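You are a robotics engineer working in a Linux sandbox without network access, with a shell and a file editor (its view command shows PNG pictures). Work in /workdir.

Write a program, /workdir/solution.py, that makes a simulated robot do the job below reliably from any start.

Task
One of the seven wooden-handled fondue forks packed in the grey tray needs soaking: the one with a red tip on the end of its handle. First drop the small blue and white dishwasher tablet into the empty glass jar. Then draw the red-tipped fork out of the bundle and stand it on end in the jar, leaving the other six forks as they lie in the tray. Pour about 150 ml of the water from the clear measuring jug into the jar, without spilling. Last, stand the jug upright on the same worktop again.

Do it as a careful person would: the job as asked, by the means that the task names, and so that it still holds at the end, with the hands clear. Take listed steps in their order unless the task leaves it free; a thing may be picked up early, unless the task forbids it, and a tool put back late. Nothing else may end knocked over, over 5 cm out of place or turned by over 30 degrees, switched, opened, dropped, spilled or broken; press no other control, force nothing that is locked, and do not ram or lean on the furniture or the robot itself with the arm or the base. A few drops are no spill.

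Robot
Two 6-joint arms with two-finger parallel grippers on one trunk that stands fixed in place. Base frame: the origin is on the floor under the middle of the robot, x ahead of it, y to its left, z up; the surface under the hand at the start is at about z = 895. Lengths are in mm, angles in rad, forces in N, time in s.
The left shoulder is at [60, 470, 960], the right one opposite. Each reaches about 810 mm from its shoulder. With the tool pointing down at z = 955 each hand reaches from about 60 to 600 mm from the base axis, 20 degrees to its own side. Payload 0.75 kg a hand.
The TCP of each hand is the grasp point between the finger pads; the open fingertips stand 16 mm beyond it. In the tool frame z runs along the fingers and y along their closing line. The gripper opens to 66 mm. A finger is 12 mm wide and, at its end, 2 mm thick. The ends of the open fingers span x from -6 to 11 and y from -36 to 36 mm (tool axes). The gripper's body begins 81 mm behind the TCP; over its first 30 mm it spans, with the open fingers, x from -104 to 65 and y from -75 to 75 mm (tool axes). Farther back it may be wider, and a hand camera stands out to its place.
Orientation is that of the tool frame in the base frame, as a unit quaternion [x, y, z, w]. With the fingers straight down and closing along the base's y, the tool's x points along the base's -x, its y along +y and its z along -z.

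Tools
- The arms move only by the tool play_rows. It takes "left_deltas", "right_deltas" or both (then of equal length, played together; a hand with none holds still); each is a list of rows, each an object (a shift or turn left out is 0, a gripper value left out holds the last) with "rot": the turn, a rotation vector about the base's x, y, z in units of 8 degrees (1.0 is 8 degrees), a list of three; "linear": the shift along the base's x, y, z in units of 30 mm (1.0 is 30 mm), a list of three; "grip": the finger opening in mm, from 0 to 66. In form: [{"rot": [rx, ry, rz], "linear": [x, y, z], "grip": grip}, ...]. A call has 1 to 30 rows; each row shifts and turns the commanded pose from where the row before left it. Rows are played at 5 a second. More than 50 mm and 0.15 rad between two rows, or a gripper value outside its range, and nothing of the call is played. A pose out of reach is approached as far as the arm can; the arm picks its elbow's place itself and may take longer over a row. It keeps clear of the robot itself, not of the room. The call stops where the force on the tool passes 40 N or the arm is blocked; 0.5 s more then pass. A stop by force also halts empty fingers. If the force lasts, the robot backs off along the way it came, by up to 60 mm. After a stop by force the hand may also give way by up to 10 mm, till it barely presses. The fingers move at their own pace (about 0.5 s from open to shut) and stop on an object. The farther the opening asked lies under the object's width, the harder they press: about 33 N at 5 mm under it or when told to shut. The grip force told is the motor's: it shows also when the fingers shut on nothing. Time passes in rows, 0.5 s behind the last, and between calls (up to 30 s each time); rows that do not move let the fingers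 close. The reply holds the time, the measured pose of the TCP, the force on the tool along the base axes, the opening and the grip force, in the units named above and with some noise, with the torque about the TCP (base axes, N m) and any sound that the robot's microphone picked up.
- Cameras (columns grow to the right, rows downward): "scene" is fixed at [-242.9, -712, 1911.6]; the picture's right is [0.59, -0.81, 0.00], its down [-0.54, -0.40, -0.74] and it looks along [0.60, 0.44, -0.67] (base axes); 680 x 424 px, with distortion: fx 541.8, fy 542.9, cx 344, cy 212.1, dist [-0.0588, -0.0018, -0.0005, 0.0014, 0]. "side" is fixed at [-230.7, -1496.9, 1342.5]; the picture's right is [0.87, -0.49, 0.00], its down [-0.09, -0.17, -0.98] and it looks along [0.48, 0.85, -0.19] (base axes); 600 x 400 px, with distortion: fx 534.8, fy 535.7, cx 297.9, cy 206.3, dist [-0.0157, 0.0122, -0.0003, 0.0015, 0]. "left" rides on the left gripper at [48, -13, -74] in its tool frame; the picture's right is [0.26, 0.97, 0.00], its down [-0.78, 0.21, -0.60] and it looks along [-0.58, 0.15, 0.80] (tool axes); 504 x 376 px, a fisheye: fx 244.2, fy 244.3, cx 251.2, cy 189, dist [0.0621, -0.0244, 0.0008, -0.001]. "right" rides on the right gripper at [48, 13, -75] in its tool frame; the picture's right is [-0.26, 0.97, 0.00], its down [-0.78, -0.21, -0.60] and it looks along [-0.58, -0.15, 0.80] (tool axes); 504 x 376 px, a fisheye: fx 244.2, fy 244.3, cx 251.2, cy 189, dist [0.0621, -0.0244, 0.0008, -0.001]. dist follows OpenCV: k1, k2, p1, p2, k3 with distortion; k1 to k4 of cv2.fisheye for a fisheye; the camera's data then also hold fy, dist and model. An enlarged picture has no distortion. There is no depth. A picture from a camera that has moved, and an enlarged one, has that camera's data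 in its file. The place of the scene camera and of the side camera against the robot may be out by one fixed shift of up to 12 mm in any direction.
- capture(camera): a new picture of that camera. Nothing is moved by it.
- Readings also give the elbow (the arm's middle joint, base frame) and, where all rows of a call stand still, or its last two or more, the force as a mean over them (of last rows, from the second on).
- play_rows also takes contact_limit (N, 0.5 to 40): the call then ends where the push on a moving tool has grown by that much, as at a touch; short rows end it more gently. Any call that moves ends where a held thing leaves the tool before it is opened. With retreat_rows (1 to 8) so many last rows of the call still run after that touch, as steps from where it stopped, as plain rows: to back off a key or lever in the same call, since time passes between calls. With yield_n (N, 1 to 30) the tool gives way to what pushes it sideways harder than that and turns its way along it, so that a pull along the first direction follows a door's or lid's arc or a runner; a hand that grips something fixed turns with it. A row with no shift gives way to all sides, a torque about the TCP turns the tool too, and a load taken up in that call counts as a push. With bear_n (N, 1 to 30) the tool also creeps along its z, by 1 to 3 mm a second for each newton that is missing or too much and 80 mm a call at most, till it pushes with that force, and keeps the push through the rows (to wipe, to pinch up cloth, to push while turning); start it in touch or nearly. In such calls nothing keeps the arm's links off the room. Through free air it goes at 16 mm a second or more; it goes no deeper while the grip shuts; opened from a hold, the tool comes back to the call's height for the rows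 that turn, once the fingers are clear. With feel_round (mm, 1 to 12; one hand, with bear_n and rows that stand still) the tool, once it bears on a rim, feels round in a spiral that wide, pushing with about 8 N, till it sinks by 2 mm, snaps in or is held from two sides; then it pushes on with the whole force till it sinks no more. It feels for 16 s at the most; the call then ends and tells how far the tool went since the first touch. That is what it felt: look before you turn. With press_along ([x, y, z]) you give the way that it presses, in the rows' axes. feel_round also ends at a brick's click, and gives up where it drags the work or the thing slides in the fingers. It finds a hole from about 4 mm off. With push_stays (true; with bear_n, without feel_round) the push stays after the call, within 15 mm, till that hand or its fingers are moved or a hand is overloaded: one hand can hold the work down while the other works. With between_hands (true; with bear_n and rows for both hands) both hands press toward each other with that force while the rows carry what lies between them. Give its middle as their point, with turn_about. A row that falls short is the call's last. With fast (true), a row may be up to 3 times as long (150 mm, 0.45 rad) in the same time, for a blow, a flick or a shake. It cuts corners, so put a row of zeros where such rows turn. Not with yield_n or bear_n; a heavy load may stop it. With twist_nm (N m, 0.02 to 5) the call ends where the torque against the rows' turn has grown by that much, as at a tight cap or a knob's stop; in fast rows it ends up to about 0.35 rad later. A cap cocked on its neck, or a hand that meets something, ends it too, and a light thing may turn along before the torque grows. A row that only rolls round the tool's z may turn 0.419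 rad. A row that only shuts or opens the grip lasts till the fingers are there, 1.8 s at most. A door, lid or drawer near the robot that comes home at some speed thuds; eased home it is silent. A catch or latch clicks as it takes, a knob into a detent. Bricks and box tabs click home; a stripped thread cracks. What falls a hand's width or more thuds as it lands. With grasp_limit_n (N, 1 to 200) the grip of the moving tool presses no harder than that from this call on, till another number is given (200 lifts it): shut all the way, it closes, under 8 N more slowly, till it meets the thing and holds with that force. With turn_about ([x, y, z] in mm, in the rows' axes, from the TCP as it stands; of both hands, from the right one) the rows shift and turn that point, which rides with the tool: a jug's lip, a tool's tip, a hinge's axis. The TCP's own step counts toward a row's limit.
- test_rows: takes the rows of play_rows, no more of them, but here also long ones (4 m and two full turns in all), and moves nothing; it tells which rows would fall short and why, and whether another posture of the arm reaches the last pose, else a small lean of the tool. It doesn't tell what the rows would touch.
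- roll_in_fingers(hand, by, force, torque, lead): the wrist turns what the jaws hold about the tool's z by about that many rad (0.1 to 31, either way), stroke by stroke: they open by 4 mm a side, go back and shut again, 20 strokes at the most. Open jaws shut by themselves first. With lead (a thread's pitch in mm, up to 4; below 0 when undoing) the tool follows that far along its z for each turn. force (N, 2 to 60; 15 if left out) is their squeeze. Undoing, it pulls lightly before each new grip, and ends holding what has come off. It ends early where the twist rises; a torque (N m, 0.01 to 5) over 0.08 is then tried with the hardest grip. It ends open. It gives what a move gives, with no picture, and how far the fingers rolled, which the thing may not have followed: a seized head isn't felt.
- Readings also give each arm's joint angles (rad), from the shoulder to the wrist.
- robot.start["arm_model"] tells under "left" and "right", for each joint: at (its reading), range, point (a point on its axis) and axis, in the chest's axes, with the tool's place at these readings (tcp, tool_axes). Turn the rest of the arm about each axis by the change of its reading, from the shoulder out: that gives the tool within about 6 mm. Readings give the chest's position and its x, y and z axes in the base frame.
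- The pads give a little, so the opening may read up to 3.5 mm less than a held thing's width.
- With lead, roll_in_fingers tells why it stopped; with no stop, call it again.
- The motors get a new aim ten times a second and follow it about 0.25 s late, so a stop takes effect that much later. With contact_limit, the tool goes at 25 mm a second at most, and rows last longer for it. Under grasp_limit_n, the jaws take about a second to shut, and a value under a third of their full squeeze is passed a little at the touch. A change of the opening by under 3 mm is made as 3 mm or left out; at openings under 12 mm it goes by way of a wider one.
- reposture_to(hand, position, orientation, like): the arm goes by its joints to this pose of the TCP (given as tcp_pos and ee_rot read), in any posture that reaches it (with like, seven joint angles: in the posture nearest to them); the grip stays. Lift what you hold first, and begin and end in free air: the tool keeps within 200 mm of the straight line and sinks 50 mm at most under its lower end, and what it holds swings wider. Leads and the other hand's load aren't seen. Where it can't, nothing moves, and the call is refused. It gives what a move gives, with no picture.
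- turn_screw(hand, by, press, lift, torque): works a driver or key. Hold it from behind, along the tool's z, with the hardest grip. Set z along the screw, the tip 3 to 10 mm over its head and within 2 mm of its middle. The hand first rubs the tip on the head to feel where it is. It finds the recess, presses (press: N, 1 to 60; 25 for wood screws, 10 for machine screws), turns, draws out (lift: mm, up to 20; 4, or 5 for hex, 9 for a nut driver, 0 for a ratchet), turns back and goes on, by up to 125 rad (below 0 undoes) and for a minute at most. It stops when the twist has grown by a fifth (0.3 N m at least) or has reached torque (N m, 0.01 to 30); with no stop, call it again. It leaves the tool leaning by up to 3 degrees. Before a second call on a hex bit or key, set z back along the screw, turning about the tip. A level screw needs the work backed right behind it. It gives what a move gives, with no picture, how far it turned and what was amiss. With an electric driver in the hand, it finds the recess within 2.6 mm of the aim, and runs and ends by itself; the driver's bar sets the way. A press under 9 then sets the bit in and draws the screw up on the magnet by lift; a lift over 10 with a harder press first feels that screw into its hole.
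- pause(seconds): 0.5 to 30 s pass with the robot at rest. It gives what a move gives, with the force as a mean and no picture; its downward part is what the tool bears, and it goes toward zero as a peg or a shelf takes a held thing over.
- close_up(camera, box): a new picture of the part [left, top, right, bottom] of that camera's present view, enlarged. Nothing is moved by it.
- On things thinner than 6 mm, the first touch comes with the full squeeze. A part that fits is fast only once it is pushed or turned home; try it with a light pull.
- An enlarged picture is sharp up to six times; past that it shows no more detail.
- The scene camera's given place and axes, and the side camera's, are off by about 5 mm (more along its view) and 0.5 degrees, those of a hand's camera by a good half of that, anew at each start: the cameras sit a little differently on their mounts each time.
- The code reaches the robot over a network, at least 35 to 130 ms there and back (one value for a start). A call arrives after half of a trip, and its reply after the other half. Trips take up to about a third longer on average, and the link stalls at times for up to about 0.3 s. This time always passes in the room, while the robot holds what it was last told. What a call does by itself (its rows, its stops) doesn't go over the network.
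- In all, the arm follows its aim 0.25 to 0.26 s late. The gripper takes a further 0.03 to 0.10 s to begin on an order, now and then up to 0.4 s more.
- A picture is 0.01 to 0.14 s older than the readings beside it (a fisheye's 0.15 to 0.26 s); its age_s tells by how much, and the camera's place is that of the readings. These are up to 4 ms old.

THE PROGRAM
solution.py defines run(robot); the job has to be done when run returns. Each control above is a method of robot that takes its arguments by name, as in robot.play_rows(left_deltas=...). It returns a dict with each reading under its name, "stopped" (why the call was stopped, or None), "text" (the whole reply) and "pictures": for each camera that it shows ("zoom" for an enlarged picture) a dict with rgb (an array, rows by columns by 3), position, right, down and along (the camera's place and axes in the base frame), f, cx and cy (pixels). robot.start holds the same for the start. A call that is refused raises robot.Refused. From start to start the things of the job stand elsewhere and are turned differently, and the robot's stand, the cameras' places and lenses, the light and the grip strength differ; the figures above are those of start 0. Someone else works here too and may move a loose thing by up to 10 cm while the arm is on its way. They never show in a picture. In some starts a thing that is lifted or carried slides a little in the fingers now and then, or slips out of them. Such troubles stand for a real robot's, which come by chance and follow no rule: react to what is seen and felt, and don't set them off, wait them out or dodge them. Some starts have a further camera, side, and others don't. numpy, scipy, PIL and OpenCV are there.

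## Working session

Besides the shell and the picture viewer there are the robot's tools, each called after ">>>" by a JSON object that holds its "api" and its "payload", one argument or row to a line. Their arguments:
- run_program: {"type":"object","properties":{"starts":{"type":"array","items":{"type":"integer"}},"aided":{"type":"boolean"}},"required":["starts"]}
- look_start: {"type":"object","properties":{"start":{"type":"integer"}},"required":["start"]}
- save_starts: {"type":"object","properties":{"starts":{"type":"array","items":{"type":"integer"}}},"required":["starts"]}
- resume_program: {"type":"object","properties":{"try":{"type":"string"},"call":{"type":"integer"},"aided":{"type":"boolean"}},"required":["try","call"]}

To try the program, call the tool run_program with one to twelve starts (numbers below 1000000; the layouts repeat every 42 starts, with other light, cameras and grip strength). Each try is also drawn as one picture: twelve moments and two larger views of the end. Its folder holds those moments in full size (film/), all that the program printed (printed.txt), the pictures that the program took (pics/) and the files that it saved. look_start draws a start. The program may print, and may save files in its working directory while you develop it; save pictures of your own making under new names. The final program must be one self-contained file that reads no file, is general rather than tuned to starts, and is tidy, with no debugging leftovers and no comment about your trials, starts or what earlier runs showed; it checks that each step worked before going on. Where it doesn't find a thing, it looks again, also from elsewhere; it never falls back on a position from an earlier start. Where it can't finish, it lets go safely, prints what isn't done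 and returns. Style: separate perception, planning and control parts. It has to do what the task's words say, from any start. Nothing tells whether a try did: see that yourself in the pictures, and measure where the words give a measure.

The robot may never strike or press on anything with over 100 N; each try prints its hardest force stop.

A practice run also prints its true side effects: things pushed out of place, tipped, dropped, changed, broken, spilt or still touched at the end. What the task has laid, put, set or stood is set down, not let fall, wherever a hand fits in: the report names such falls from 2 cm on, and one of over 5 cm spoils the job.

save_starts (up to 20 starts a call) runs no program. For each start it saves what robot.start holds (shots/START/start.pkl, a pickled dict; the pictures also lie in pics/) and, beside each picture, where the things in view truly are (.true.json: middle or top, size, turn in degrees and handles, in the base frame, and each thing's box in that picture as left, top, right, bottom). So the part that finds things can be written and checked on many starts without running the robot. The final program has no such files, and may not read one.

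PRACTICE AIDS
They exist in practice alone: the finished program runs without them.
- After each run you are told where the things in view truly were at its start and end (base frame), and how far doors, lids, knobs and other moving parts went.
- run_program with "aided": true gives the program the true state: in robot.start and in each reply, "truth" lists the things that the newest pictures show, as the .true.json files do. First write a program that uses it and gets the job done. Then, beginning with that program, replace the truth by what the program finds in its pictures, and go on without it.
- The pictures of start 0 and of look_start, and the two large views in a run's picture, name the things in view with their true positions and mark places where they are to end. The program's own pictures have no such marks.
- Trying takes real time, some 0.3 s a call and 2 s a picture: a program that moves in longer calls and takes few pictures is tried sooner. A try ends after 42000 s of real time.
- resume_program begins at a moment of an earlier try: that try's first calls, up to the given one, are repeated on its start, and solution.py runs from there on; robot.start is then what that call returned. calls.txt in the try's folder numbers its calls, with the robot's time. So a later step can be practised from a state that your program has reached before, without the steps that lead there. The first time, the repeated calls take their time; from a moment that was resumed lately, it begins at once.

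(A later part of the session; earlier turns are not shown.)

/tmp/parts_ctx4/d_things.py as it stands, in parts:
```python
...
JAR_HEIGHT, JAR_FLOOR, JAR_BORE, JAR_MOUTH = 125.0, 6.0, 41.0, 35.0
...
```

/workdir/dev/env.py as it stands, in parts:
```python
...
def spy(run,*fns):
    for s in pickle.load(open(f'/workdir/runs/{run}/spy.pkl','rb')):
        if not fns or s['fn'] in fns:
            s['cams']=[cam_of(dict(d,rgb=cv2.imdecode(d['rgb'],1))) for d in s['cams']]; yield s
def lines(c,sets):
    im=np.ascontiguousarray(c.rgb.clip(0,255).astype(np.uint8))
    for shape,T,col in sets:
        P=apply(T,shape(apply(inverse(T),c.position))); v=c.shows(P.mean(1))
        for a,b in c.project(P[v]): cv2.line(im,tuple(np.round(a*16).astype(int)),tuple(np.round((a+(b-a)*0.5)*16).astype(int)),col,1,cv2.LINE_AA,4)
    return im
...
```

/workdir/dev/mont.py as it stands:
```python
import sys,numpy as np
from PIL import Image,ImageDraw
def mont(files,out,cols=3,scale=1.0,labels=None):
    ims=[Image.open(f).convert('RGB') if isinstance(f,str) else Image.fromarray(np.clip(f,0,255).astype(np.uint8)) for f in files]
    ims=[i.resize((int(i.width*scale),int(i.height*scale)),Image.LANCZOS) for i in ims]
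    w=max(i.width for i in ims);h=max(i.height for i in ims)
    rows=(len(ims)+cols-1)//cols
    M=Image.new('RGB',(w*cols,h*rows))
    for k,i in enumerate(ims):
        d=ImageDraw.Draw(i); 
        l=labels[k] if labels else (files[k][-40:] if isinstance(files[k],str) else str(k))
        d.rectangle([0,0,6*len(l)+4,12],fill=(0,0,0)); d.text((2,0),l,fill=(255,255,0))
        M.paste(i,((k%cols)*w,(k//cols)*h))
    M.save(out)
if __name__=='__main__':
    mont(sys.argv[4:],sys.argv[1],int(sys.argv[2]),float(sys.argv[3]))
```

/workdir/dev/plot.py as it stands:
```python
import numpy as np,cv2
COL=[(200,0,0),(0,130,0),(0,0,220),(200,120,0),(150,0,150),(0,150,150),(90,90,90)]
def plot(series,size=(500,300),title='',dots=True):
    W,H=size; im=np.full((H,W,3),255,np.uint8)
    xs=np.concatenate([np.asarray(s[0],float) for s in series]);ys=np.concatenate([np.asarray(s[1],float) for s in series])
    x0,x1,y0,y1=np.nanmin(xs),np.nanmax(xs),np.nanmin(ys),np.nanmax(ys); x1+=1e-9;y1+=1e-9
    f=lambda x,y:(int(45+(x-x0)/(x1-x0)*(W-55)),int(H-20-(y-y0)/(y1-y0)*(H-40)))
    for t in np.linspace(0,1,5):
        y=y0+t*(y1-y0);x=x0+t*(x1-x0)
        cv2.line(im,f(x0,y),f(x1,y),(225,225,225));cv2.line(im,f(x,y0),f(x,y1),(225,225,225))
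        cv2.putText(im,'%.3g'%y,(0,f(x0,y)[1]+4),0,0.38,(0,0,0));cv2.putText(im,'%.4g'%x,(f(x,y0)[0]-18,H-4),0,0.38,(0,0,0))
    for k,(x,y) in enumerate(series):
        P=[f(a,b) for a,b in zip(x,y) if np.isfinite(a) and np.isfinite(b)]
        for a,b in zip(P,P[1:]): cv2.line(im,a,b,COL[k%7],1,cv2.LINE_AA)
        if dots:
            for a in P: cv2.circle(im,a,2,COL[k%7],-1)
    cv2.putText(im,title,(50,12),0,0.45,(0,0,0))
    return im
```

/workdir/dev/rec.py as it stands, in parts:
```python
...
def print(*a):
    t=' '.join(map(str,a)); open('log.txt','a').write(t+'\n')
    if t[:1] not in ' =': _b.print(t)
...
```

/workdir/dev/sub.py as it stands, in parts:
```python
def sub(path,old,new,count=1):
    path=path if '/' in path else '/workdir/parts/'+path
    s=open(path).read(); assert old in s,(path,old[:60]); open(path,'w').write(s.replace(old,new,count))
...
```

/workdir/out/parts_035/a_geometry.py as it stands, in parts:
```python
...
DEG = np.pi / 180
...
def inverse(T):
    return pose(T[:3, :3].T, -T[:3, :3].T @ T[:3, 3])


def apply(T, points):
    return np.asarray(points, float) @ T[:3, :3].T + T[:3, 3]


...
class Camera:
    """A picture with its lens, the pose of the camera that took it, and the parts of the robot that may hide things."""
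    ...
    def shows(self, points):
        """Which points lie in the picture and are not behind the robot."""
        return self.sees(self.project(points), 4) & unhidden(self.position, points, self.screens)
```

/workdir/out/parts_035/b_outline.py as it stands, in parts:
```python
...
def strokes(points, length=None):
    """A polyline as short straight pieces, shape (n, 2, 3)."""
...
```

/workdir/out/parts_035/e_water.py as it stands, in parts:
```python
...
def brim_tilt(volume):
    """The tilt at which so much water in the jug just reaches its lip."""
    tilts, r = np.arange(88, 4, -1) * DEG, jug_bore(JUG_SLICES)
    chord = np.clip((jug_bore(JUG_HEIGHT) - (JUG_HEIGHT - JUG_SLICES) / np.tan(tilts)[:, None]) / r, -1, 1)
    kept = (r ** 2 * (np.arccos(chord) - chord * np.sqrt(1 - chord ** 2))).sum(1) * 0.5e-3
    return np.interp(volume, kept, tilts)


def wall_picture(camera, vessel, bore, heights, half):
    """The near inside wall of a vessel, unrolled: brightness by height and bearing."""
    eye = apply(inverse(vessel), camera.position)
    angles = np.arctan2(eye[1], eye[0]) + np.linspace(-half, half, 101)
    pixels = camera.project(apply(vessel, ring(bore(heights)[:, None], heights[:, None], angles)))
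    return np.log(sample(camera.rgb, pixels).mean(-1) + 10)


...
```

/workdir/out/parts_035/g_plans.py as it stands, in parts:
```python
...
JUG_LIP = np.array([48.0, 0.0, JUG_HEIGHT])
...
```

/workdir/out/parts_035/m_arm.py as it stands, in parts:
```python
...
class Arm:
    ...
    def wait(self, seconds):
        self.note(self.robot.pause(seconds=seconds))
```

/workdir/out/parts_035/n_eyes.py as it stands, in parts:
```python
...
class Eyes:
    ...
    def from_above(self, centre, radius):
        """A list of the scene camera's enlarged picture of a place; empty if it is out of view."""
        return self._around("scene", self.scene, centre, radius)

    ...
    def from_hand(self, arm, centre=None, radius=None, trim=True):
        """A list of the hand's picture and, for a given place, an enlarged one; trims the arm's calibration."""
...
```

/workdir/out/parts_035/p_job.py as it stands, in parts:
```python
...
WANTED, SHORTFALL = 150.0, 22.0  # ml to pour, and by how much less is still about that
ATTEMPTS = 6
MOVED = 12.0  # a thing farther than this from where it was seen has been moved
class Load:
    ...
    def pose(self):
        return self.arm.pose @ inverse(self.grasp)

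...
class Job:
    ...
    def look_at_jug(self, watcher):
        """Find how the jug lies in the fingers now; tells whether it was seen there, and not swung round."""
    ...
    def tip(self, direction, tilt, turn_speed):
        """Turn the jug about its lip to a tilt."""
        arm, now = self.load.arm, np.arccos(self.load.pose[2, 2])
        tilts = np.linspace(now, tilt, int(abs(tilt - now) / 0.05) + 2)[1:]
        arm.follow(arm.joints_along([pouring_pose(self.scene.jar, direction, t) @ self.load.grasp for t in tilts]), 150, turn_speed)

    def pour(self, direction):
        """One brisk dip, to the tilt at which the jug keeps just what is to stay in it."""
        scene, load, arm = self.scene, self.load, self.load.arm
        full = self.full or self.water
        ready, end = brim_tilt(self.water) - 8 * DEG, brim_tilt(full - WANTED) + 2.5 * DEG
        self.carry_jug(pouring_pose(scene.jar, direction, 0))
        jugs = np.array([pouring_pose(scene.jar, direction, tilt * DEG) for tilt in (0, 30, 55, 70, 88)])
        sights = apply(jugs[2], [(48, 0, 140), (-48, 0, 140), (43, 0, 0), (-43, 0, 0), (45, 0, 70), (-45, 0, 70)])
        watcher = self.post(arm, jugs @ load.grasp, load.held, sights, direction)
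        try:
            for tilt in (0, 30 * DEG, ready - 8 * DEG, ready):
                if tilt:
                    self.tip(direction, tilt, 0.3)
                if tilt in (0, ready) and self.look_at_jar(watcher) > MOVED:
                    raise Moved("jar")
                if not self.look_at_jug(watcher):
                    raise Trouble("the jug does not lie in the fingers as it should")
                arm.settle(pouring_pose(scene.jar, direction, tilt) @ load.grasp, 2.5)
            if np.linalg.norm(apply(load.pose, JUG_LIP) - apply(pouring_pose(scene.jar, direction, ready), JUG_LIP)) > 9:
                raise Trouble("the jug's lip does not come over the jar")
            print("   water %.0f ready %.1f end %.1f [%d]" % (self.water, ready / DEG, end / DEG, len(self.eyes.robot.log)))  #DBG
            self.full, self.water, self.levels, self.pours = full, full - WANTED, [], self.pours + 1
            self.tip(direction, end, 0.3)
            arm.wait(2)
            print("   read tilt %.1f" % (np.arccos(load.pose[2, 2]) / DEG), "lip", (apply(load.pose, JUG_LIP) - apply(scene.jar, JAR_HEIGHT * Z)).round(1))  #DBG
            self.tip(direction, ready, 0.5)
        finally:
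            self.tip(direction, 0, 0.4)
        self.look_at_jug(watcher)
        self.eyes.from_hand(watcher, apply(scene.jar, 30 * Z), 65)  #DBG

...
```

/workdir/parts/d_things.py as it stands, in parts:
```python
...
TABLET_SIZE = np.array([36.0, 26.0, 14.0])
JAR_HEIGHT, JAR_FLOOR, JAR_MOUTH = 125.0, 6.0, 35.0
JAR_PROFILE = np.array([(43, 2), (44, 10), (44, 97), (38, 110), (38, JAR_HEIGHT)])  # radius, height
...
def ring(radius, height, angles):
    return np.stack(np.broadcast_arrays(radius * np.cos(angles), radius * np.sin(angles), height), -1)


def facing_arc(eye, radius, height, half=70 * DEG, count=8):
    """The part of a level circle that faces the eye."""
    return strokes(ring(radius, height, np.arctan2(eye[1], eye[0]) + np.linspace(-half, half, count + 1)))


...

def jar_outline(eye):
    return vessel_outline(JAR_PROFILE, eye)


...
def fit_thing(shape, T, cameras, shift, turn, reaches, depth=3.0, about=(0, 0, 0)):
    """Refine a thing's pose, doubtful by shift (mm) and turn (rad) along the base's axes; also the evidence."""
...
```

```bash
cd /workdir && cat parts/m_arm.py parts/n_eyes.py; cat dev/rec.py; cat dev/t_jar.py; cat dev/sub.py
```

```text
# ======================================================================================
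# Control: one arm
# ======================================================================================


class Trouble(Exception):
    """A step that did not work."""


class Stopped(Trouble):
    """A move that the robot broke off for the force that it reckoned."""


class Moved(Trouble):
    """A thing that is no longer where it was seen."""

    def __init__(self, thing):
        super().__init__(f"the {thing} has been moved")


class Arm:
    """Moves one arm along true joint angles, making up for its offsets and its joints' friction."""

    TURN_AS_MM = 150.0
    EMPTY = 1.3  # fingers that have shut farther than this hold nothing

    def __init__(self, robot, side):
        self.robot, self.side = robot, side
        start = robot.start
        self.nominal = Kinematics(start["arm_model"][side], np.array(start["chest position"], float))
        self.kinematics = copy.copy(self.nominal)
        self.holding = self.burdened = False  # whether the hand holds a thing, and a heavy one
        self.note(start)
        self.command = self.read.copy()
        self.mount = inverse(self.read) @ Camera(start["pictures"][side]).T
        self.offsets = np.zeros(6)  # true joint angles less their readings
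        self.way = np.zeros(6)  # the direction in which each joint last moved

    def note(self, reply):
        side = self.side
        self.read = pose(Rotation.from_quat(reply[side + "_ee_rot"]).as_matrix(), reply[side + "_tcp_pos"])
        q = self.kinematics.from_reading(reply[side + "_joint angles"])
        self.q_read = q + self.joint_step(q, difference(self.read, self.nominal.forward(q)))
        self.opening = reply[side + "_grip_width"]
        self.force = np.array(reply.get(side + "_mean force", reply[side + "_force"]), float)  #DBG
        if reply.get("stopped"):
            self.command, self.way = self.read.copy(), np.zeros(6)
            raise (Stopped if "force" in reply["stopped"] else Trouble)(f"the {side} arm was {reply['stopped']}")
        if self.holding and self.opening < self.EMPTY:
            raise Trouble(f"the {side} hand has lost what it held")

    def adopt(self, calibration):
        self.offsets, shift, self.mount = calibration.parts()
        self.kinematics.shoulder = self.nominal.shoulder + shift

    @property
    def q(self):
        return self.q_read + self.offsets

    @property
    def pose(self):
        return self.kinematics.forward(self.q)

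    def joint_step(self, q, six):
        elbow, wrist, T, axes = self.kinematics.chain(q)
        pivots = np.array([self.kinematics.shoulder] * 2 + [elbow] + [wrist] * 3)
        J = np.r_[np.cross(axes, T[:3, 3] - pivots).T, self.TURN_AS_MM * axes.T]
        return np.linalg.solve(J.T @ J + 15.0 ** 2 * np.eye(6), J.T @ np.r_[six[:3], self.TURN_AS_MM * six[3:]])

    def slop(self, q):
        """How far each joint's command turns back before the joint follows; that grows with what the joint bears."""
        reach = np.linalg.norm((self.kinematics.chain(q)[1] - self.kinematics.shoulder)[:2])
        bare = np.array([0.25, np.clip(reach / 200, 1.1, 2.3), 0.8, 0.2, 0.4, 0.25])
        return (bare + self.burdened * np.array([0.05, 0.5, 0.15, 0.15, 0.05, 0.1])) * DEG

    @property
    def lead(self):
        """How far each joint's command is ahead of its reading."""
        return self.joint_step(self.q_read, difference(self.command, self.read))

    def _row(self, q_command):
        step = difference(self.nominal.forward(q_command), self.command)
        step /= max(np.linalg.norm(step[:3]) / 49, np.linalg.norm(step[3:]) / 0.148, 1)
        self.command = nudged(self.command, step)
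        return {"linear": (step[:3] / 30).tolist(), "rot": (step[3:] / (8 * DEG)).tolist()}

    def _play(self, rows, **options):
        self.note(self.robot.play_rows(**{self.side + "_deltas": rows}, **options))

    def _timed(self, path, speed, turn_speed):
        """The path as runs of at most 28 rows, each of which starts and ends gently."""
        path = np.concatenate([np.linspace(a, b, int(np.abs(b - a).max() / 0.02) + 2)[:-1]
                               for a, b in zip(path, path[1:])] + [path[-1:]])
        T = self.kinematics.forward(path)
        shift = np.linalg.norm(np.diff(T[:, :3, 3], axis=0), axis=1)
        turn = np.linalg.norm(np.diff(T[:, :3, :3], axis=0), axis=(1, 2)) / np.sqrt(2)
        turn = np.maximum(turn, 0.7 * np.abs(np.diff(path, axis=0)).max(1))
        clock = np.r_[0, np.cumsum(5 * np.maximum(shift / speed, turn / turn_speed) + 1e-9)]
        count = int(np.ceil(clock[-1] / 24))
        runs = []
        for begin, end in zip(np.linspace(0, clock[-1], count + 1), np.linspace(0, clock[-1], count + 1)[1:]):
            rows = int(np.ceil(end - begin)) + (3 if end - begin > 1 else 0)
            pace = np.minimum(np.minimum(np.arange(rows) + 1, rows - np.arange(rows)), 4)
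            ticks = begin + (end - begin) * np.cumsum(pace) / pace.sum()
            runs.append(np.column_stack([np.interp(ticks, clock, joint) for joint in path.T]))
        return runs

    def follow(self, path, speed=180.0, turn_speed=0.55, grip=None, rest=1, play=1.0):
        """Go through true joint angles from where the arm stands; play is the share of the slop that is made up for."""
        for run in self._timed(np.vstack([self.q, path]), speed, turn_speed):
            lead = needed = self.lead
            turning_point, rows = self.q, []
            for index, q in enumerate(run):
                change = q - turning_point
                moved = np.abs(change) > 0.06 * DEG
                way = np.where(moved, np.sign(change), self.way)
                needed = needed + (way - self.way) * self.slop(q) * play / 2
                gently = len(run) > 14 and index < len(run) - 1
                lead = lead + np.clip(needed - lead, -0.8 * DEG, 0.8 * DEG) if gently else needed
                self.way, turning_point = way, np.where(moved, q, turning_point)
                rows.append(self._row(q - self.offsets + lead))
            if grip is not None:
                rows[0]["grip"], grip = float(grip), None
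            self._play(rows + [{}] * rest)

    def joints_along(self, poses):
        """Joint angles for poses that follow one another, in the posture that the arm has."""
        path = self.kinematics.track(np.array(poses), self.q)
        if self.kinematics.slack(path).min() < 0:
            raise Trouble(f"the {self.side} arm cannot reach that far")
        return path

    def straight(self, T, speed=60.0, play=1.0):
        step = difference(T, self.pose)
        count = int(max(np.linalg.norm(step[:3]) / 10, np.linalg.norm(step[3:]) / 0.05)) + 1
        self.follow(self.joints_along([between(self.pose, T, t) for t in np.linspace(0, 1, count + 1)[1:]]), speed, 0.4, play=play)

    def settle(self, T, within=1.5, tries=6):
        """Creep up on a pose; within is in mm, for all directions or along each axis of the tool."""
        for _ in range(tries):
            error = difference(T, self.pose)
            if np.linalg.norm(error[:3] @ T[:3, :3] / within) < 1 and np.linalg.norm(error[3:]) < np.max(within) * 0.6 * DEG:
                return True
            self.straight(T, play=0.7)
        return False

    def creep(self, T, way, step=6.0, aside=1.5):
        """Go to a pose along a direction in short steps, keeping to the line; tells how far short it was held up."""
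        lost = 0.0
        for _ in range(int(apart(T, self.pose) / step) + 10):
            error = T[:3, 3] - self.pose[:3, 3]
            left = error @ way
            off = np.linalg.norm(error - left * way)
            if lost == 0:
                idle = self.lead - self.way * self.slop(self.q) / 2
            if (left < 1 and off < aside) or lost > 11:
                break
            advance = min(left, step if off < aside else step / 3)
            self.straight(shifted(T, (advance - left) * way), speed=40, play=0.8)
            gained = left - (T[:3, 3] - self.pose[:3, 3]) @ way
            lost = lost + advance - gained if gained < 0.5 * advance else 0.0
        if lost > 4:  # take the push back
            self.way = np.zeros(6)
            self._play([self._row(self.q_read + idle), {}])
        return (T[:3, 3] - self.pose[:3, 3]) @ way

    def grip(self, opening):
        self._play([{"grip": float(opening)}, {}])
        return self.opening

    def wait(self, seconds):
        self.note(self.robot.pause(seconds=seconds))


# ======================================================================================
# Control: taking pictures
# ======================================================================================


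class Eyes:
    """Takes pictures and works out where each was truly taken from."""

    # x, y, z, yaw and lean of the left hand; the right hand mirrors them
    SURVEY = [(320, 330, 1160, -0.3, 0.25), (400, 330, 1170, -0.3, 0.6), (330, 80, 1160, -0.35, 0.45), (390, 140, 1140, -1.3, 0.25)]
    FURTHER = [(380, 430, 1150, -0.9, 0.6), (300, 220, 1170, 0.2, 0.1), (400, 220, 1150, -0.6, 0.7), (330, 60, 1140, -0.8, 0.25)]
    PARK = (170, 700, 1170, 1.0, 0.1)

    def __init__(self, robot, arms):
        self.robot, self.arms = robot, arms
        self.scene = Camera(robot.start["pictures"]["scene"])
        self.worktop = None
        self.gains = {}

    @staticmethod
    def posture(arm, x, y, z, yaw, lean):
        side = 1 if arm.side == "left" else -1
        return arm.kinematics.solve(pose(tool_facing(side * yaw, lean), [x, side * y, z]))

    def _screens(self, name):
        """What may stand in a camera's way: the arms, but of its own only the fingers."""
        return np.concatenate([Figure(arm, arm.opening).whole(arm.q)[-2 * len(FINGER_BALLS) if arm.side == name else 0:]
                               for arm in self.arms])

    def _enlarged(self, name, camera, low, high):
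        """An enlarged part of a camera's view, with that camera's true pose."""
        box = [int(v) for v in (*np.maximum(low, 0), *np.minimum(high, camera.size))]
        zoom = Camera(self.robot.close_up(camera=name, box=box)["pictures"]["zoom"], self._screens(name))
        zoom.T = camera.T @ inverse(camera.told) @ zoom.told
        zoom.rgb *= self.gains.get(name, 1)
        return zoom

    def _around(self, name, camera, centre, radius):
        pixel = camera.project(centre)
        if not camera.sees(pixel):
            return []
        shape = np.ones(2) if camera.fisheye else camera.size / camera.size[1]
        half = np.minimum(shape * camera.focal * radius / np.linalg.norm(centre - camera.position), camera.size / 2)
        low = np.clip(pixel - half, 0, camera.size - 2 * half)
        return [self._enlarged(name, camera, low, low + 2 * half)]

    def from_above(self, centre, radius):
        """A list of the scene camera's enlarged picture of a place; empty if it is out of view."""
        return self._around("scene", self.scene, centre, radius)

    def whole_worktop(self):
        """Enlarged pictures of the scene camera that together cover the worktop within reach."""
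        cells = np.stack(np.meshgrid(np.arange(240, 760, 20), np.arange(-500, 420, 20)), -1).reshape(-1, 2)
        pixels = self.scene.project(on_top(cells))
        pixels = pixels[self.scene.sees(pixels)]
        first, span, tile = pixels.min(0), np.ptp(pixels, axis=0), self.scene.size / 2.6
        count = np.ceil(span / (tile - 12)).astype(int)
        zooms = []
        for index in np.ndindex(*count):
            low = np.clip(first + span * (np.array(index) + 0.5) / count - tile / 2, 0, self.scene.size - tile)
            if np.all((pixels > low + 8) & (pixels < low + tile - 8), 1).sum() > 12:
                zooms.append(self._enlarged("scene", self.scene, low, low + tile))
        return zooms

    def _shot(self, arm):
        shot = self.robot.capture(camera=arm.side)["pictures"][arm.side]
        camera = Camera(shot, self._screens(arm.side))
        camera.T = arm.pose @ arm.mount
        camera.rgb *= self.gains.get(arm.side, 1)
        return shot, camera

    def _balance(self, name, cameras):
        self.gains[name] = white_balance(cameras)
        for camera in cameras:
            camera.rgb *= self.gains[name]

    def from_hand(self, arm, centre=None, radius=None, trim=True):
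        """A list of the hand's picture and, for a given place, an enlarged one; trims the arm's calibration."""
        arm.wait(0.5)
        camera = self._shot(arm)[1]
        if trim and camera.position[2] > TOP + 140 and self.worktop.locate(camera, (12, 3), 3):
            error = difference(camera.T @ inverse(arm.mount), arm.pose)
            arm.offsets = arm.offsets + arm.joint_step(arm.q, error)
        return [camera] + ([] if centre is None else self._around(arm.side, camera, centre, radius))

    def survey(self):
        """Look over the worktop from above and with both hands, and calibrate on it; returns the pictures."""
        calibrations = [Calibration(arm.nominal, arm.q, arm.mount) for arm in self.arms]
        for arm in self.arms:
            arm.follow([self.posture(arm, *self.PARK)], grip=66)
        zooms = self.whole_worktop()
        self._balance("scene", zooms)
        self.worktop = Worktop(zooms)
        taken = []
        for arm, calibration in zip(self.arms, calibrations):
            shots = []
            for place, opening in zip(self.SURVEY, (66, 66, 66, 30)):
                arm.follow([self.posture(arm, *place)], grip=opening, rest=3)
                shot, camera = self._shot(arm)
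                shots.append((shot, arm.opening))
                sighting = self.worktop.locate(camera, (70, 6, 3), 30)
                if sighting:
                    calibration.add(arm.q_read, *sighting, camera)
                taken.append((calibration, arm.q_read, camera))
            calibration.seat = fit_mount(arm.mount, shots)
            self._balance(arm.side, [camera for owner, _, camera in taken if owner is calibration])
            arm.follow([self.posture(arm, *place) for place in (self.SURVEY[0], self.PARK)], grip=66)
            if len(calibration.sightings) < 2:
                raise Trouble(f"the {arm.side} hand's camera could not be calibrated on the worktop")
        self.scene.T = calibrate_together(self.scene.T, calibrations)
        for arm, calibration in zip(self.arms, calibrations):
            arm.adopt(calibration)
        for zoom in zooms:
            zoom.T = self.scene.T @ inverse(self.scene.told) @ zoom.told
        self.worktop = Worktop(zooms)
        for calibration, q, camera in taken:
            camera.T = calibration.camera_pose(q)
            self.worktop.locate(camera, (4,), 2)
        for _, _, camera in taken:
            self.worktop.add(camera, 0.3)
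        return zooms + [camera for _, _, camera in taken]


import pickle as _pickle, gc as _gc, builtins as _b
class _Rec:
    def __init__(s,robot,resume=None):
        s.r=robot; s.Refused=robot.Refused; s.old=[]
        if resume:
            s.old=_pickle.load(open('/workdir/runs/%s/rec.pkl'%resume[0],'rb'))[:resume[1]+1]
            s.log=[s.old.pop(0)]; s.start=s._full(s.log[0][2])
        else:
            s.start=robot.start; s.log=[('start',{},s._strip(robot.start))]
        s.replay=bool(resume)
    def _strip(s,r):
        r=dict(r)
        if 'pictures' in r: r['pictures']={k:dict(p,rgb=cv2.imencode('.png',p['rgb'])[1]) for k,p in r['pictures'].items()}
        return r
    def _full(s,r):
        r=dict(r)
        if 'pictures' in r: r['pictures']={k:dict(p,rgb=cv2.imdecode(p['rgb'],1)) for k,p in r['pictures'].items()}
        return r
    def _fix(s):
        for a in [o for o in _gc.get_objects() if isinstance(o,Arm)]:
            h=a.side; rd=lambda r:pose(Rotation.from_quat(r[h+'_ee_rot']).as_matrix(),r[h+'_tcp_pos']); C=rd(s.start)
            for n,k,r in s.log[1:]:
                for row in k.get(h+'_deltas',[]):
                    C=nudged(C,np.r_[30*np.array(row.get('linear',[0,0,0])),8*DEG*np.array(row.get('rot',[0,0,0]))])
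                if h+'_deltas' in k and r['stopped']: C=rd(r)
            a.command=C
    def __getattr__(s,n):
        def f(**k):
            if s.old:
                e=s.old.pop(0); assert e[0]==n,('replay differs at',len(s.log),e[0],n); s.log.append(e); r=s._full(e[2])
                if not s.old: s._fix(); print('--- live from call',len(s.log))
            else:
                r=getattr(s.r,n)(**k); s.log.append((n,k,s._strip(r)))
            s.last=r; return r
        return f
_run=run
def run(robot):
    r=_Rec(robot,globals().get('RESUME'))
    try: _run(r)
    finally: _pickle.dump(r.log,open('rec.pkl','wb'))
def print(*a):
    t=' '.join(map(str,a)); open('log.txt','a').write(t+'\n')
    if t[:1] not in ' =': _b.print(t)
_SHOTS=[]
def _pack(c): return dict(c.__dict__,rgb=cv2.imencode('.png',c.rgb.clip(0,255).round().astype(np.uint8))[1])
def _spy(name):
    f=globals()[name]
    def g(*a,**k):
        r=f(*a,**k); cams=next(x for x in a if isinstance(x,list) and x and isinstance(x[0],Camera))
        _SHOTS.append(dict(i=len(_R[0].log),fn=name,cams=[_pack(c) for c in cams],args=[x.__name__ if callable(x) else x for x in a if not isinstance(x,list)],kw=k,res=r)); return r
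    globals()[name]=g
for _n in ('find_vessels','refind_vessel','held_jug','held_fork','refind_tablet','refind_fork'): _spy(_n)
_R=[]; _init=_Rec.__init__
def _i(s,*a): _R.append(s); _init(s,*a)
_Rec.__init__=_i
_run2=run
def run(robot):
    try: _run2(robot)
    finally: _pickle.dump(_SHOTS,open('spy.pkl','wb'))
exec(open('/workdir/dev/env.py').read())
import PIL.Image
ims=[]
for run in sys.argv[1:]:
    log=pickle.load(open(f'runs/{run}/rec.pkl','rb')); S=list(spy(run,'held_jug')); i=S[-1]['i']
    j=next(j for j in range(i,len(log)) if log[j][0]=='close_up' and log[j][1]['camera']!='scene')
    ims.append(cv2.resize(cv2.imdecode(log[j][2]['pictures']['zoom']['rgb'],1),(430,430)))
W=3; ims+=[np.zeros_like(ims[0])]*(-len(ims)%W)
PIL.Image.fromarray(np.vstack([np.hstack(ims[i:i+W]) for i in range(0,len(ims),W)])).save('out/m.png')
def sub(path,old,new,count=1):
    path=path if '/' in path else '/workdir/parts/'+path
    s=open(path).read(); assert old in s,(path,old[:60]); open(path,'w').write(s.replace(old,new,count))
def redef(path,name,new):
    """Replace a top-level function or a method by name."""
    import re
    path=path if '/' in path else '/workdir/parts/'+path
    L=open(path).read().split('\n'); i=next(k for k,l in enumerate(L) if re.match(r'\s*def %s\('%name,l)); ind=len(L[i])-len(L[i].lstrip())
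    j=i+1
    while j<len(L) and (not L[j].strip() or len(L[j])-len(L[j].lstrip())>ind): j+=1
    while not L[j-1].strip(): j-=1
    if not new:
        while not L[i-1].strip(): i-=1
    open(path,'w').write('\n'.join(L[:i]+(new.strip('\n').split('\n') if new else [])+L[j:]))
```

```bash
cd /workdir && export OMP_NUM_THREADS=1 && cat > dev/t_jar2.py <<'EOF'
exec(open('/workdir/dev/env.py').read())
import PIL.Image
def after_pour(run):
    log=pickle.load(open(f'runs/{run}/rec.pkl','rb')); S=list(spy(run,'held_jug','refind_vessel'))
    h=[s for s in S if s['fn']=='held_jug']
    out=[]
    for k,s in enumerate(h):
        i=s['i']; names=[e[0] for e in log[i:i+3]]
        if names==['pause','capture','close_up'] and log[i+2][1]['camera']!='scene' and (k+1==len(h) or h[k+1]['i']>i+5):
            jar=[x for x in S if x['fn']=='refind_vessel' and x['args'][0]=='jar_outline' and x['i']<=i][-1]['res']
            p=log[i+2][2]['pictures']['zoom']; p=dict(p,rgb=cv2.imdecode(p['rgb'],1)); c=Camera(p); c0=s['cams'][0]
            c.T=c0.T@inverse(c0.told)@c.told; out.append((jar,c))
    return out
if __name__=='__main__':
  ims=[]
  for run in sys.argv[1:]:
    for jar,c in after_pour(run):
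        T,e=fit_thing(jar_outline,jar,[c],(2,2,0),0,(4,2))
        H=np.arange(5,75,0.25); wall=wall_picture(c,T,lambda h:41+0*h,H,60*DEG)
        step=np.median(-ndimage.gaussian_filter1d(wall,3,axis=0,order=1),1)
        eye=apply(inverse(T),c.position)
        print(run,'ev %.2f'%e,(T-jar)[:2,3].round(1),'elev %.0f dist %.0f'%(np.arctan2(eye[2]-37,np.hypot(*eye[:2]))/DEG,np.linalg.norm(eye)),'peak',H[np.argmax(step)],step.max().round(4),'min',H[np.argmin(step)],step.min().round(4))
        w=np.exp(wall)-10; w=cv2.resize(((w-w.min())/np.ptp(w)*255).astype(np.uint8)[::-1],(303,560)); w=np.dstack([w]*3)
        for h in range(10,75,10): cv2.putText(w,'-%d'%h,(0,int((75-h)*8)+4),0,0.45,(255,255,0),1)
        ims.append(w)
  W=6; ims+=[np.zeros_like(ims[0])]*(-len(ims)%W)
  PIL.Image.fromarray(np.vstack([np.hstack(ims[i:i+W]) for i in range(0,len(ims),W)])).save('out/m.png')
EOF
python3 dev/t_jar2.py $(cd runs; ls -d 035*); for r in runs/035*; do echo $r; grep -E "levels|water|read tilt" $r/log.txt | grep -v "^   found" ; done
```

```text
035_start1052 ev 1.03 [-1.4 -2.3] elev 43 dist 368 peak 27.25 0.0153 min 30.5 -0.0119
035_start1054 ev 1.38 [4.9 1.4] elev 32 dist 429 peak 35.5 0.0259 min 55.25 -0.0014
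035_start1056 ev 1.19 [-0.5 -5.6] elev 34 dist 356 peak 31.0 0.0295 min 33.5 -0.0045
035_start1059 ev 1.18 [-1.1  3.2] elev 33 dist 352 peak 34.0 0.0296 min 38.75 -0.0141
035_start1063 ev 1.21 [-0.3  3.8] elev 33 dist 353 peak 32.5 0.0272 min 35.25 -0.0127
035_start1068 ev 1.20 [-0.4  1.4] elev 33 dist 351 peak 30.75 0.0302 min 33.0 -0.013
runs/035_start1052
      levels [50.0, 50.0, 50.9, 50.6, 50.9]
      levels [49.9, 50.1, 50.7, 50.8, 51.1, 49.1]
      levels [49.8, 50.0, 50.9, 50.6, 50.7, 48.5]
      levels [50.8, 50.8, 51.4, 50.1, 50.1, 50.7]
   water 246 ready 57.0 end 78.5 [320]
   read tilt 78.0 lip [ 6.5 -0.8 20.9]
      levels [25.4, 25.4, 24.3, 25.2, 21.8, 24.4]
Done: the tablet and the fork are in the jar, with about 138 ml of water.
runs/035_start1054
      levels [49.6, 49.2, 48.8, 113.0, 49.0, 49.5]
      levels [49.5, 49.4, 48.9, 48.9, 50.2]
      levels [49.6, 49.4, 48.8, 48.8, 50.2]
      levels [49.5, 49.3, 48.9, 48.8, 50.1, 49.6]
      levels [49.0]
   water 239 ready 57.4 end 79.1 [369]
   read tilt 78.9 lip [-3.  10.4 20.6]
      levels [16.5, 16.2, 13.7, 15.8]
Done: the tablet and the fork are in the jar, with about 178 ml of water.
runs/035_start1056
      levels [44.2, 44.2, 42.2, 43.2, 43.5, 42.6, 43.8]
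      levels [44.2, 42.2, 43.1, 43.6, 42.6, 43.6, 43.4]
      levels [44.1, 42.2, 43.2, 43.3, 42.6, 44.0, 43.9]
   water 207 ready 59.6 end 82.1 [251]
   read tilt 81.8 lip [-6.3  3.  19. ]
      levels [15.5, 13.1, 14.8, 14.5, 16.6, 14.9]
Done: the tablet and the fork are in the jar, with about 151 ml of water.
runs/035_start1059
      levels [45.9, 45.5, 47.0, 44.4, 44.3]
      levels [45.9, 45.5, 47.0, 44.4, 44.4, 46.5, 46.5, 45.9, 44.4]
      levels [45.6, 45.7, 45.6, 44.3, 43.7]
      levels [45.6, 45.5, 45.9, 44.4, 44.8, 44.2]
      levels [45.8, 45.6, 45.7, 44.4, 44.7, 44.5]
   water 218 ready 58.8 end 81.0 [325]
   read tilt 81.0 lip [-8.3 -5.1 17.5]
      levels [15.5, 14.7, 14.4, 13.2, 14.4]
      levels [15.4, 14.8, 14.4, 13.2, 14.5, 15.6, 15.0, 15.8, 13.4]
Done: the tablet and the fork are in the jar, with about 164 ml of water.
runs/035_start1063
      levels [47.3, 45.5, 47.1, 46.3, 45.9, 46.9, 46.9]
      levels [47.3, 45.5, 45.2, 45.5, 45.2, 46.7, 45.7]
      levels [47.2, 45.8, 45.2, 44.9, 45.4, 46.6, 46.1]
      levels [47.1, 46.6, 45.9, 47.0, 45.6]
   water 221 ready 58.6 end 80.7 [329]
   read tilt 80.7 lip [-6.9 -0.7 19.1]
      levels [18.4, 20.1, 17.9]
Done: the tablet and the fork are in the jar, with about 147 ml of water.
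runs/035_start1068
      levels [51.4, 50.5, 50.7, 51.3, 50.3, 50.6, 52.4]
      levels [51.5, 50.4, 50.1, 50.3, 52.2, 51.4]
      levels [51.5, 51.0, 50.4, 50.3, 50.8, 52.4, 51.2]
      levels [51.4, 50.9, 50.7, 51.5, 50.0, 50.5, 52.2, 51.1]
      levels [51.4, 50.9, 50.8, 50.9, 50.0, 50.5, 52.2, 51.1]
      levels [51.5, 95.5, 51.8, 50.3, 50.4, 52.4, 51.3]
      levels [50.9, 51.3, 51.5, 51.2, 51.4, 50.8, 51.1]
      levels [50.2, 52.0, 48.6]
   water 248 ready 56.8 end 78.2 [606]
   read tilt 78.2 lip [-7.8  0.2 15.3]
While pouring the water: there is no room for the jug.
```

View /workdir/out/m.png

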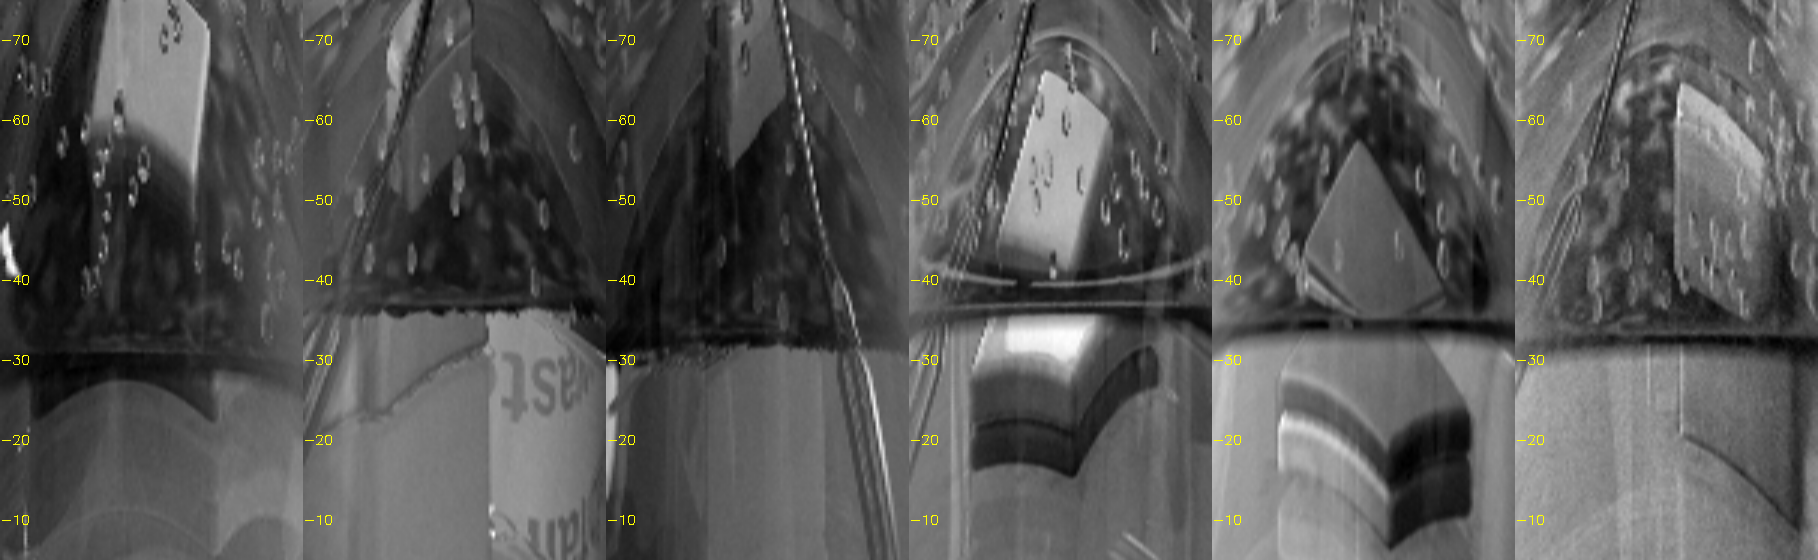

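```bash
cd /workdir && ls runs | tr '\n' ' '; echo; ls runs/035_start1052; grep -il "spil" -r runs/*/*.txt out/*.txt 2>/dev/null | head; python3 - <<'EOF'
import json
t=json.load(open('/workdir/shots/0/pics/000_scene.true.json'))
for x in t['things']:
    if 'jug' in x['name'] or 'jar' in x['name']: print(x)
EOF
ls exp; df -h . | tail -1
```

```text
004_start3 005_start3 006_start3 007_start5 008_start5 009_start13 010_start13 011_start5 012_start2 012_start4 013_start5 014_start5 015_start5 016_start5 017_start5 018_start129 018_start176 018_start227 018_start273 018_start317 018_start361 018_start409 018_start42 018_start459 018_start85 019_start42 020_start500 020_start501 021_start5 021_start500 022_start5 022_start500 023_start1008 023_start1009 023_start1010 023_start501 024_start3 025_start3 026_start1009 027_start1009 028_start26 028_start30 028_start9 029_start1050 029_start1051 029_start1053 029_start1054 029_start1057 029_start1058 029_start1061 029_start1068 030_start1053 031_start1053 032_start1051 032_start1052 032_start1053 032_start1054 032_start1055 032_start1056 032_start1059 032_start1060 032_start1062 032_start1068 033_start1092 033_start1095 033_start1098 033_start1101 034_start1098 034_start1101 034_start1104 034_start1107 034_start1110 035_start1052 035_start1054 035_start1056 035_start1059 035_start1063 035_start1068 
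calls.txt
film
film.png
log.txt
pics
printed.txt
rec.pkl
solution.py
spy.pkl
{'name': 'empty jar', 'centre': [394.0, 157.0, 957.0], 'size': [88.0, 88.0, 125.0], 'yaw': -179.0, 'tilt': 0, 'foot_top_z': [895.0, 1020.0], 'box': [195, 189, 235, 246]}
{'name': 'empty jar', 'top': [394.0, 157.0, 901.0], 'size': [61.0, 61.0], 'yaw': -179.0}
{'name': 'measuring jug', 'centre': [599.0, -163.0, 965.0], 'size': [143.0, 96.0, 140.0], 'yaw': -165.0, 'tilt': 0, 'foot_top_z': [895.0, 1035.0], 'handles': [[659.0, -147.0, 973.0]], 'box': [340, 193, 379, 259]}
base.py
collect.py
e1.py
e10.py
e11.py
e12.py
e13.py
e14.py
e15.py
e2.py
e3.py
e3h.py
e4.py
e5.py
e6.py
e7.py
e8.py
fric.py
prof.py
survey.py
truth.py
/dev/vda        252G  4.0G   78G   5% /
```

```bash
cd /workdir && export OMP_NUM_THREADS=1 && cat > dev/t_jar3.py <<'EOF'
exec(open('/workdir/dev/env.py').read())
import PIL.Image
def around_pour(run):
    log=pickle.load(open(f'runs/{run}/rec.pkl','rb')); S=list(spy(run,'held_jug','refind_vessel'))
    h=[s for s in S if s['fn']=='held_jug']
    out=[]
    for k,s in enumerate(h):
        i=s['i']; names=[e[0] for e in log[i:i+3]]
        if names==['pause','capture','close_up'] and log[i+2][1]['camera']!='scene' and (k+1==len(h) or h[k+1]['i']>i+5):
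            x=[x for x in S if x['fn']=='refind_vessel' and x['args'][0]=='jar_outline' and x['i']<=i][-1]
            p=log[i+2][2]['pictures']['zoom']; p=dict(p,rgb=cv2.imdecode(p['rgb'],1)); c=Camera(p); c0=x['cams'][1]
            c.T=c0.T@inverse(c0.told)@c.told; out.append((x['res'],c0,c))
    return out
if __name__=='__main__':
  ims=[]
  for run in sys.argv[1:]:
    for jar,c0,c in around_pour(run):
        T,e=fit_thing(jar_outline,jar,[c0],(2,2,0),0,(4,2))
        H=np.arange(0,75,0.25); wall=wall_picture(c,T,lambda h:41+0*h,H,60*DEG)
        step=np.median(-ndimage.gaussian_filter1d(wall,3,axis=0,order=1),1)
        print(run,'ev %.2f'%e,(T-jar)[:2,3].round(1),'peak',H[np.argmax(step)],step.max().round(4),'min',H[np.argmin(step)],step.min().round(4))
        h=H[np.argmax(step)]
        ims.append(np.vstack([cv2.resize(lines(c0,[(jar_outline,T,(255,255,0))]),(420,420)),cv2.resize(lines(c,[(jar_outline,T,(255,255,0)),(lambda e:strokes(ring(41,h,np.linspace(0,2*np.pi,25))),T,(255,0,0))]),(420,420))]))
  for k in (0,1): PIL.Image.fromarray(np.hstack(ims[3*k:3*k+3])).save('out/m%d.png'%k)
EOF
python3 dev/t_jar3.py $(cd runs; ls -d 035*)
```

```text
035_start1052 ev 1.02 [-0.9 -1.2] peak 28.75 0.0142 min 1.25 -0.0262
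035_start1054 ev 1.02 [-0.6 -0.3] peak 40.0 0.0231 min 5.75 -0.0344
035_start1056 ev 1.05 [-0.1 -0.9] peak 35.0 0.0319 min 4.75 -0.0513
035_start1059 ev 0.96 [-0.6  1.5] peak 36.0 0.03 min 2.75 -0.0526
035_start1063 ev 1.17 [-0.4  4.8] peak 32.0 0.0269 min 34.5 -0.0118
035_start1068 ev 1.21 [-0.4 -0.3] peak 32.5 0.0302 min 2.0 -0.0439
```

View /workdir/out/m0.png

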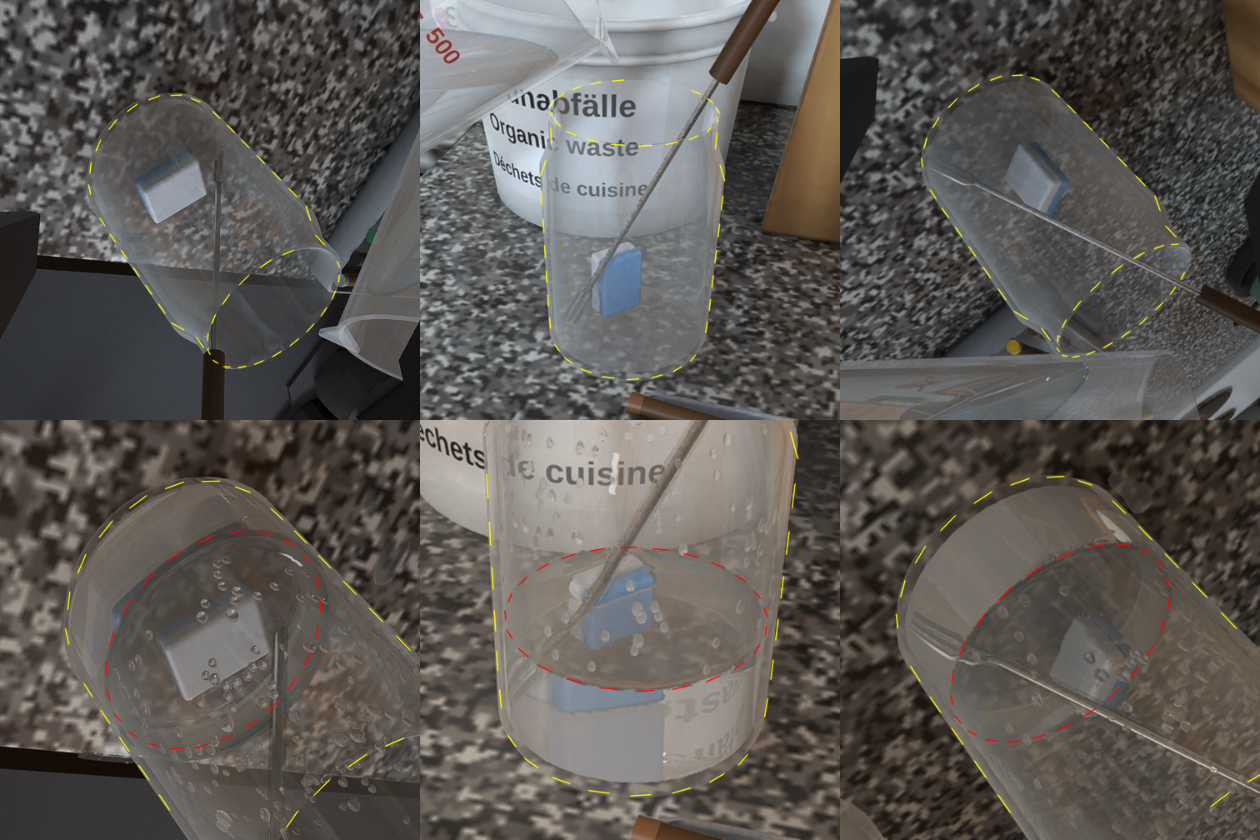

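```bash
cd /workdir && export OMP_NUM_THREADS=1 && python3 - <<'EOF'
exec(open('/workdir/dev/sub.py').read())
open('/workdir/parts/e_water.py','a').write('''

def jar_volume(jar, cameras):
    """The water in the jar, which shows as a pale band on the near wall from the floor up; None if no picture tells."""
    heights, bands = np.arange(-4, 60, 0.25), []
    for camera in cameras:
        if camera.shows(apply(jar, facing_arc(apply(inverse(jar), camera.position), JAR_BORE, 20, 45 * DEG).mean(1))).all():
            wall = wall_picture(camera, jar, lambda h: np.full_like(h, JAR_BORE), heights, 45 * DEG)
            step = np.median(ndimage.gaussian_filter1d(wall, 3, axis=0, order=1), 1)
            floor, level = np.argmax(step * (heights < 13)), np.argmin(step * (heights > 15))
            bands.append((min(step[floor], -step[level]), heights[level] - heights[floor]))
    print("      bands", np.round(bands, 3).tolist())  #DBG
    contrast, depth = max(bands, default=(0, 0))
    return (np.pi * JAR_BORE ** 2 * depth - TABLET_SIZE.prod()) / 1000 if contrast > 0.008 else None
''')
sub('d_things.py','JAR_HEIGHT, JAR_FLOOR, JAR_MOUTH = 125.0, 6.0, 35.0','JAR_HEIGHT, JAR_FLOOR, JAR_BORE, JAR_MOUTH = 125.0, 6.0, 41.0, 35.0')
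sub('p_job.py','''            self.full, self.water, self.levels, self.pours = full, full - WANTED, [], self.pours + 1
            self.tip(direction, end, 0.3)
            arm.wait(2)
            print("   read tilt %.1f" % (np.arccos(load.pose[2, 2]) / DEG), "lip", (apply(load.pose, JUG_LIP) - apply(scene.jar, JAR_HEIGHT * Z)).round(1))  #DBG
            self.tip(direction, ready, 0.5)
''','''            self.full, self.levels, self.pours = full, [], self.pours + 1
            self.dip(direction, watcher)
''')
sub('p_job.py','''    def pour(self, direction):''','''    def dip(self, direction, watcher):
        """Pour in brisk dips, each to the tilt at which the jug keeps just what is to stay in it, and see what arrives."""
        load, beyond, centre = self.load, 1.6 * DEG, apply(self.scene.jar, 25 * Z)
        for aim in AIMS:
            end, self.water = brim_tilt(self.full - aim) + beyond, self.full - aim
            self.tip(direction, end, 0.3)
            load.arm.wait(2)
            print("   read tilt %.1f of %.1f" % (np.arccos(load.pose[2, 2]) / DEG, end / DEG), "lip", (apply(load.pose, JUG_LIP) - apply(self.scene.jar, JAR_HEIGHT * Z)).round(1))  #DBG
            self.tip(direction, end - 14 * DEG, 0.5)
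            load.arm.wait(1.5)
            poured = jar_volume(self.scene.jar, self.eyes.from_hand(watcher, centre, 60)[1:] + self.eyes.from_above(centre, 70))
            print("   aim", aim, "in the jar", poured and round(poured))  #DBG
            if poured is None or abs(poured - aim) > 50:
                return
            self.water, beyond = self.full - poured, end - brim_tilt(self.full - poured)
            if poured > WANTED - 10:
                return

    def pour(self, direction):''')
sub('p_job.py','ATTEMPTS = 6','AIMS = (WANTED - 10, WANTED)  # too little can be made up for, too much cannot\nATTEMPTS = 6')
sub('p_job.py','''        self.look_at_jug(watcher)
        self.eyes.from_hand(watcher, apply(scene.jar, 30 * Z), 65)  #DBG
''','''        self.look_at_jug(watcher)
''')
sub('/workdir/dev/rec.py',"'refind_fork'):","'refind_fork','jar_volume'):")
EOF
cat dev/build.sh; cat > exp/e16.py <<'EOF'

AIMS=(100,120,135,150)
RESUME=('035_start1056',250)
EOF
dev/build.sh exp/e16.py dev/rec.py; sed -n 245,256p runs/035_start1056/calls.txt | cut -c1-150
```

```text
#!/bin/bash
cd /workdir; cat parts/*.py "$@" > solution.py; python3 -m py_compile solution.py && wc -l solution.py
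2416 solution.py
245 424.8 s close_up
246 424.9 s close_up
247 426.1 s pause
248 426.1 s capture
249 426.5 s close_up
250 426.6 s close_up
251 429.5 s play_rows
252 432.1 s pause
253 434.3 s play_rows
254 438.5 s play_rows
255 439.6 s pause
256 439.6 s capture
```

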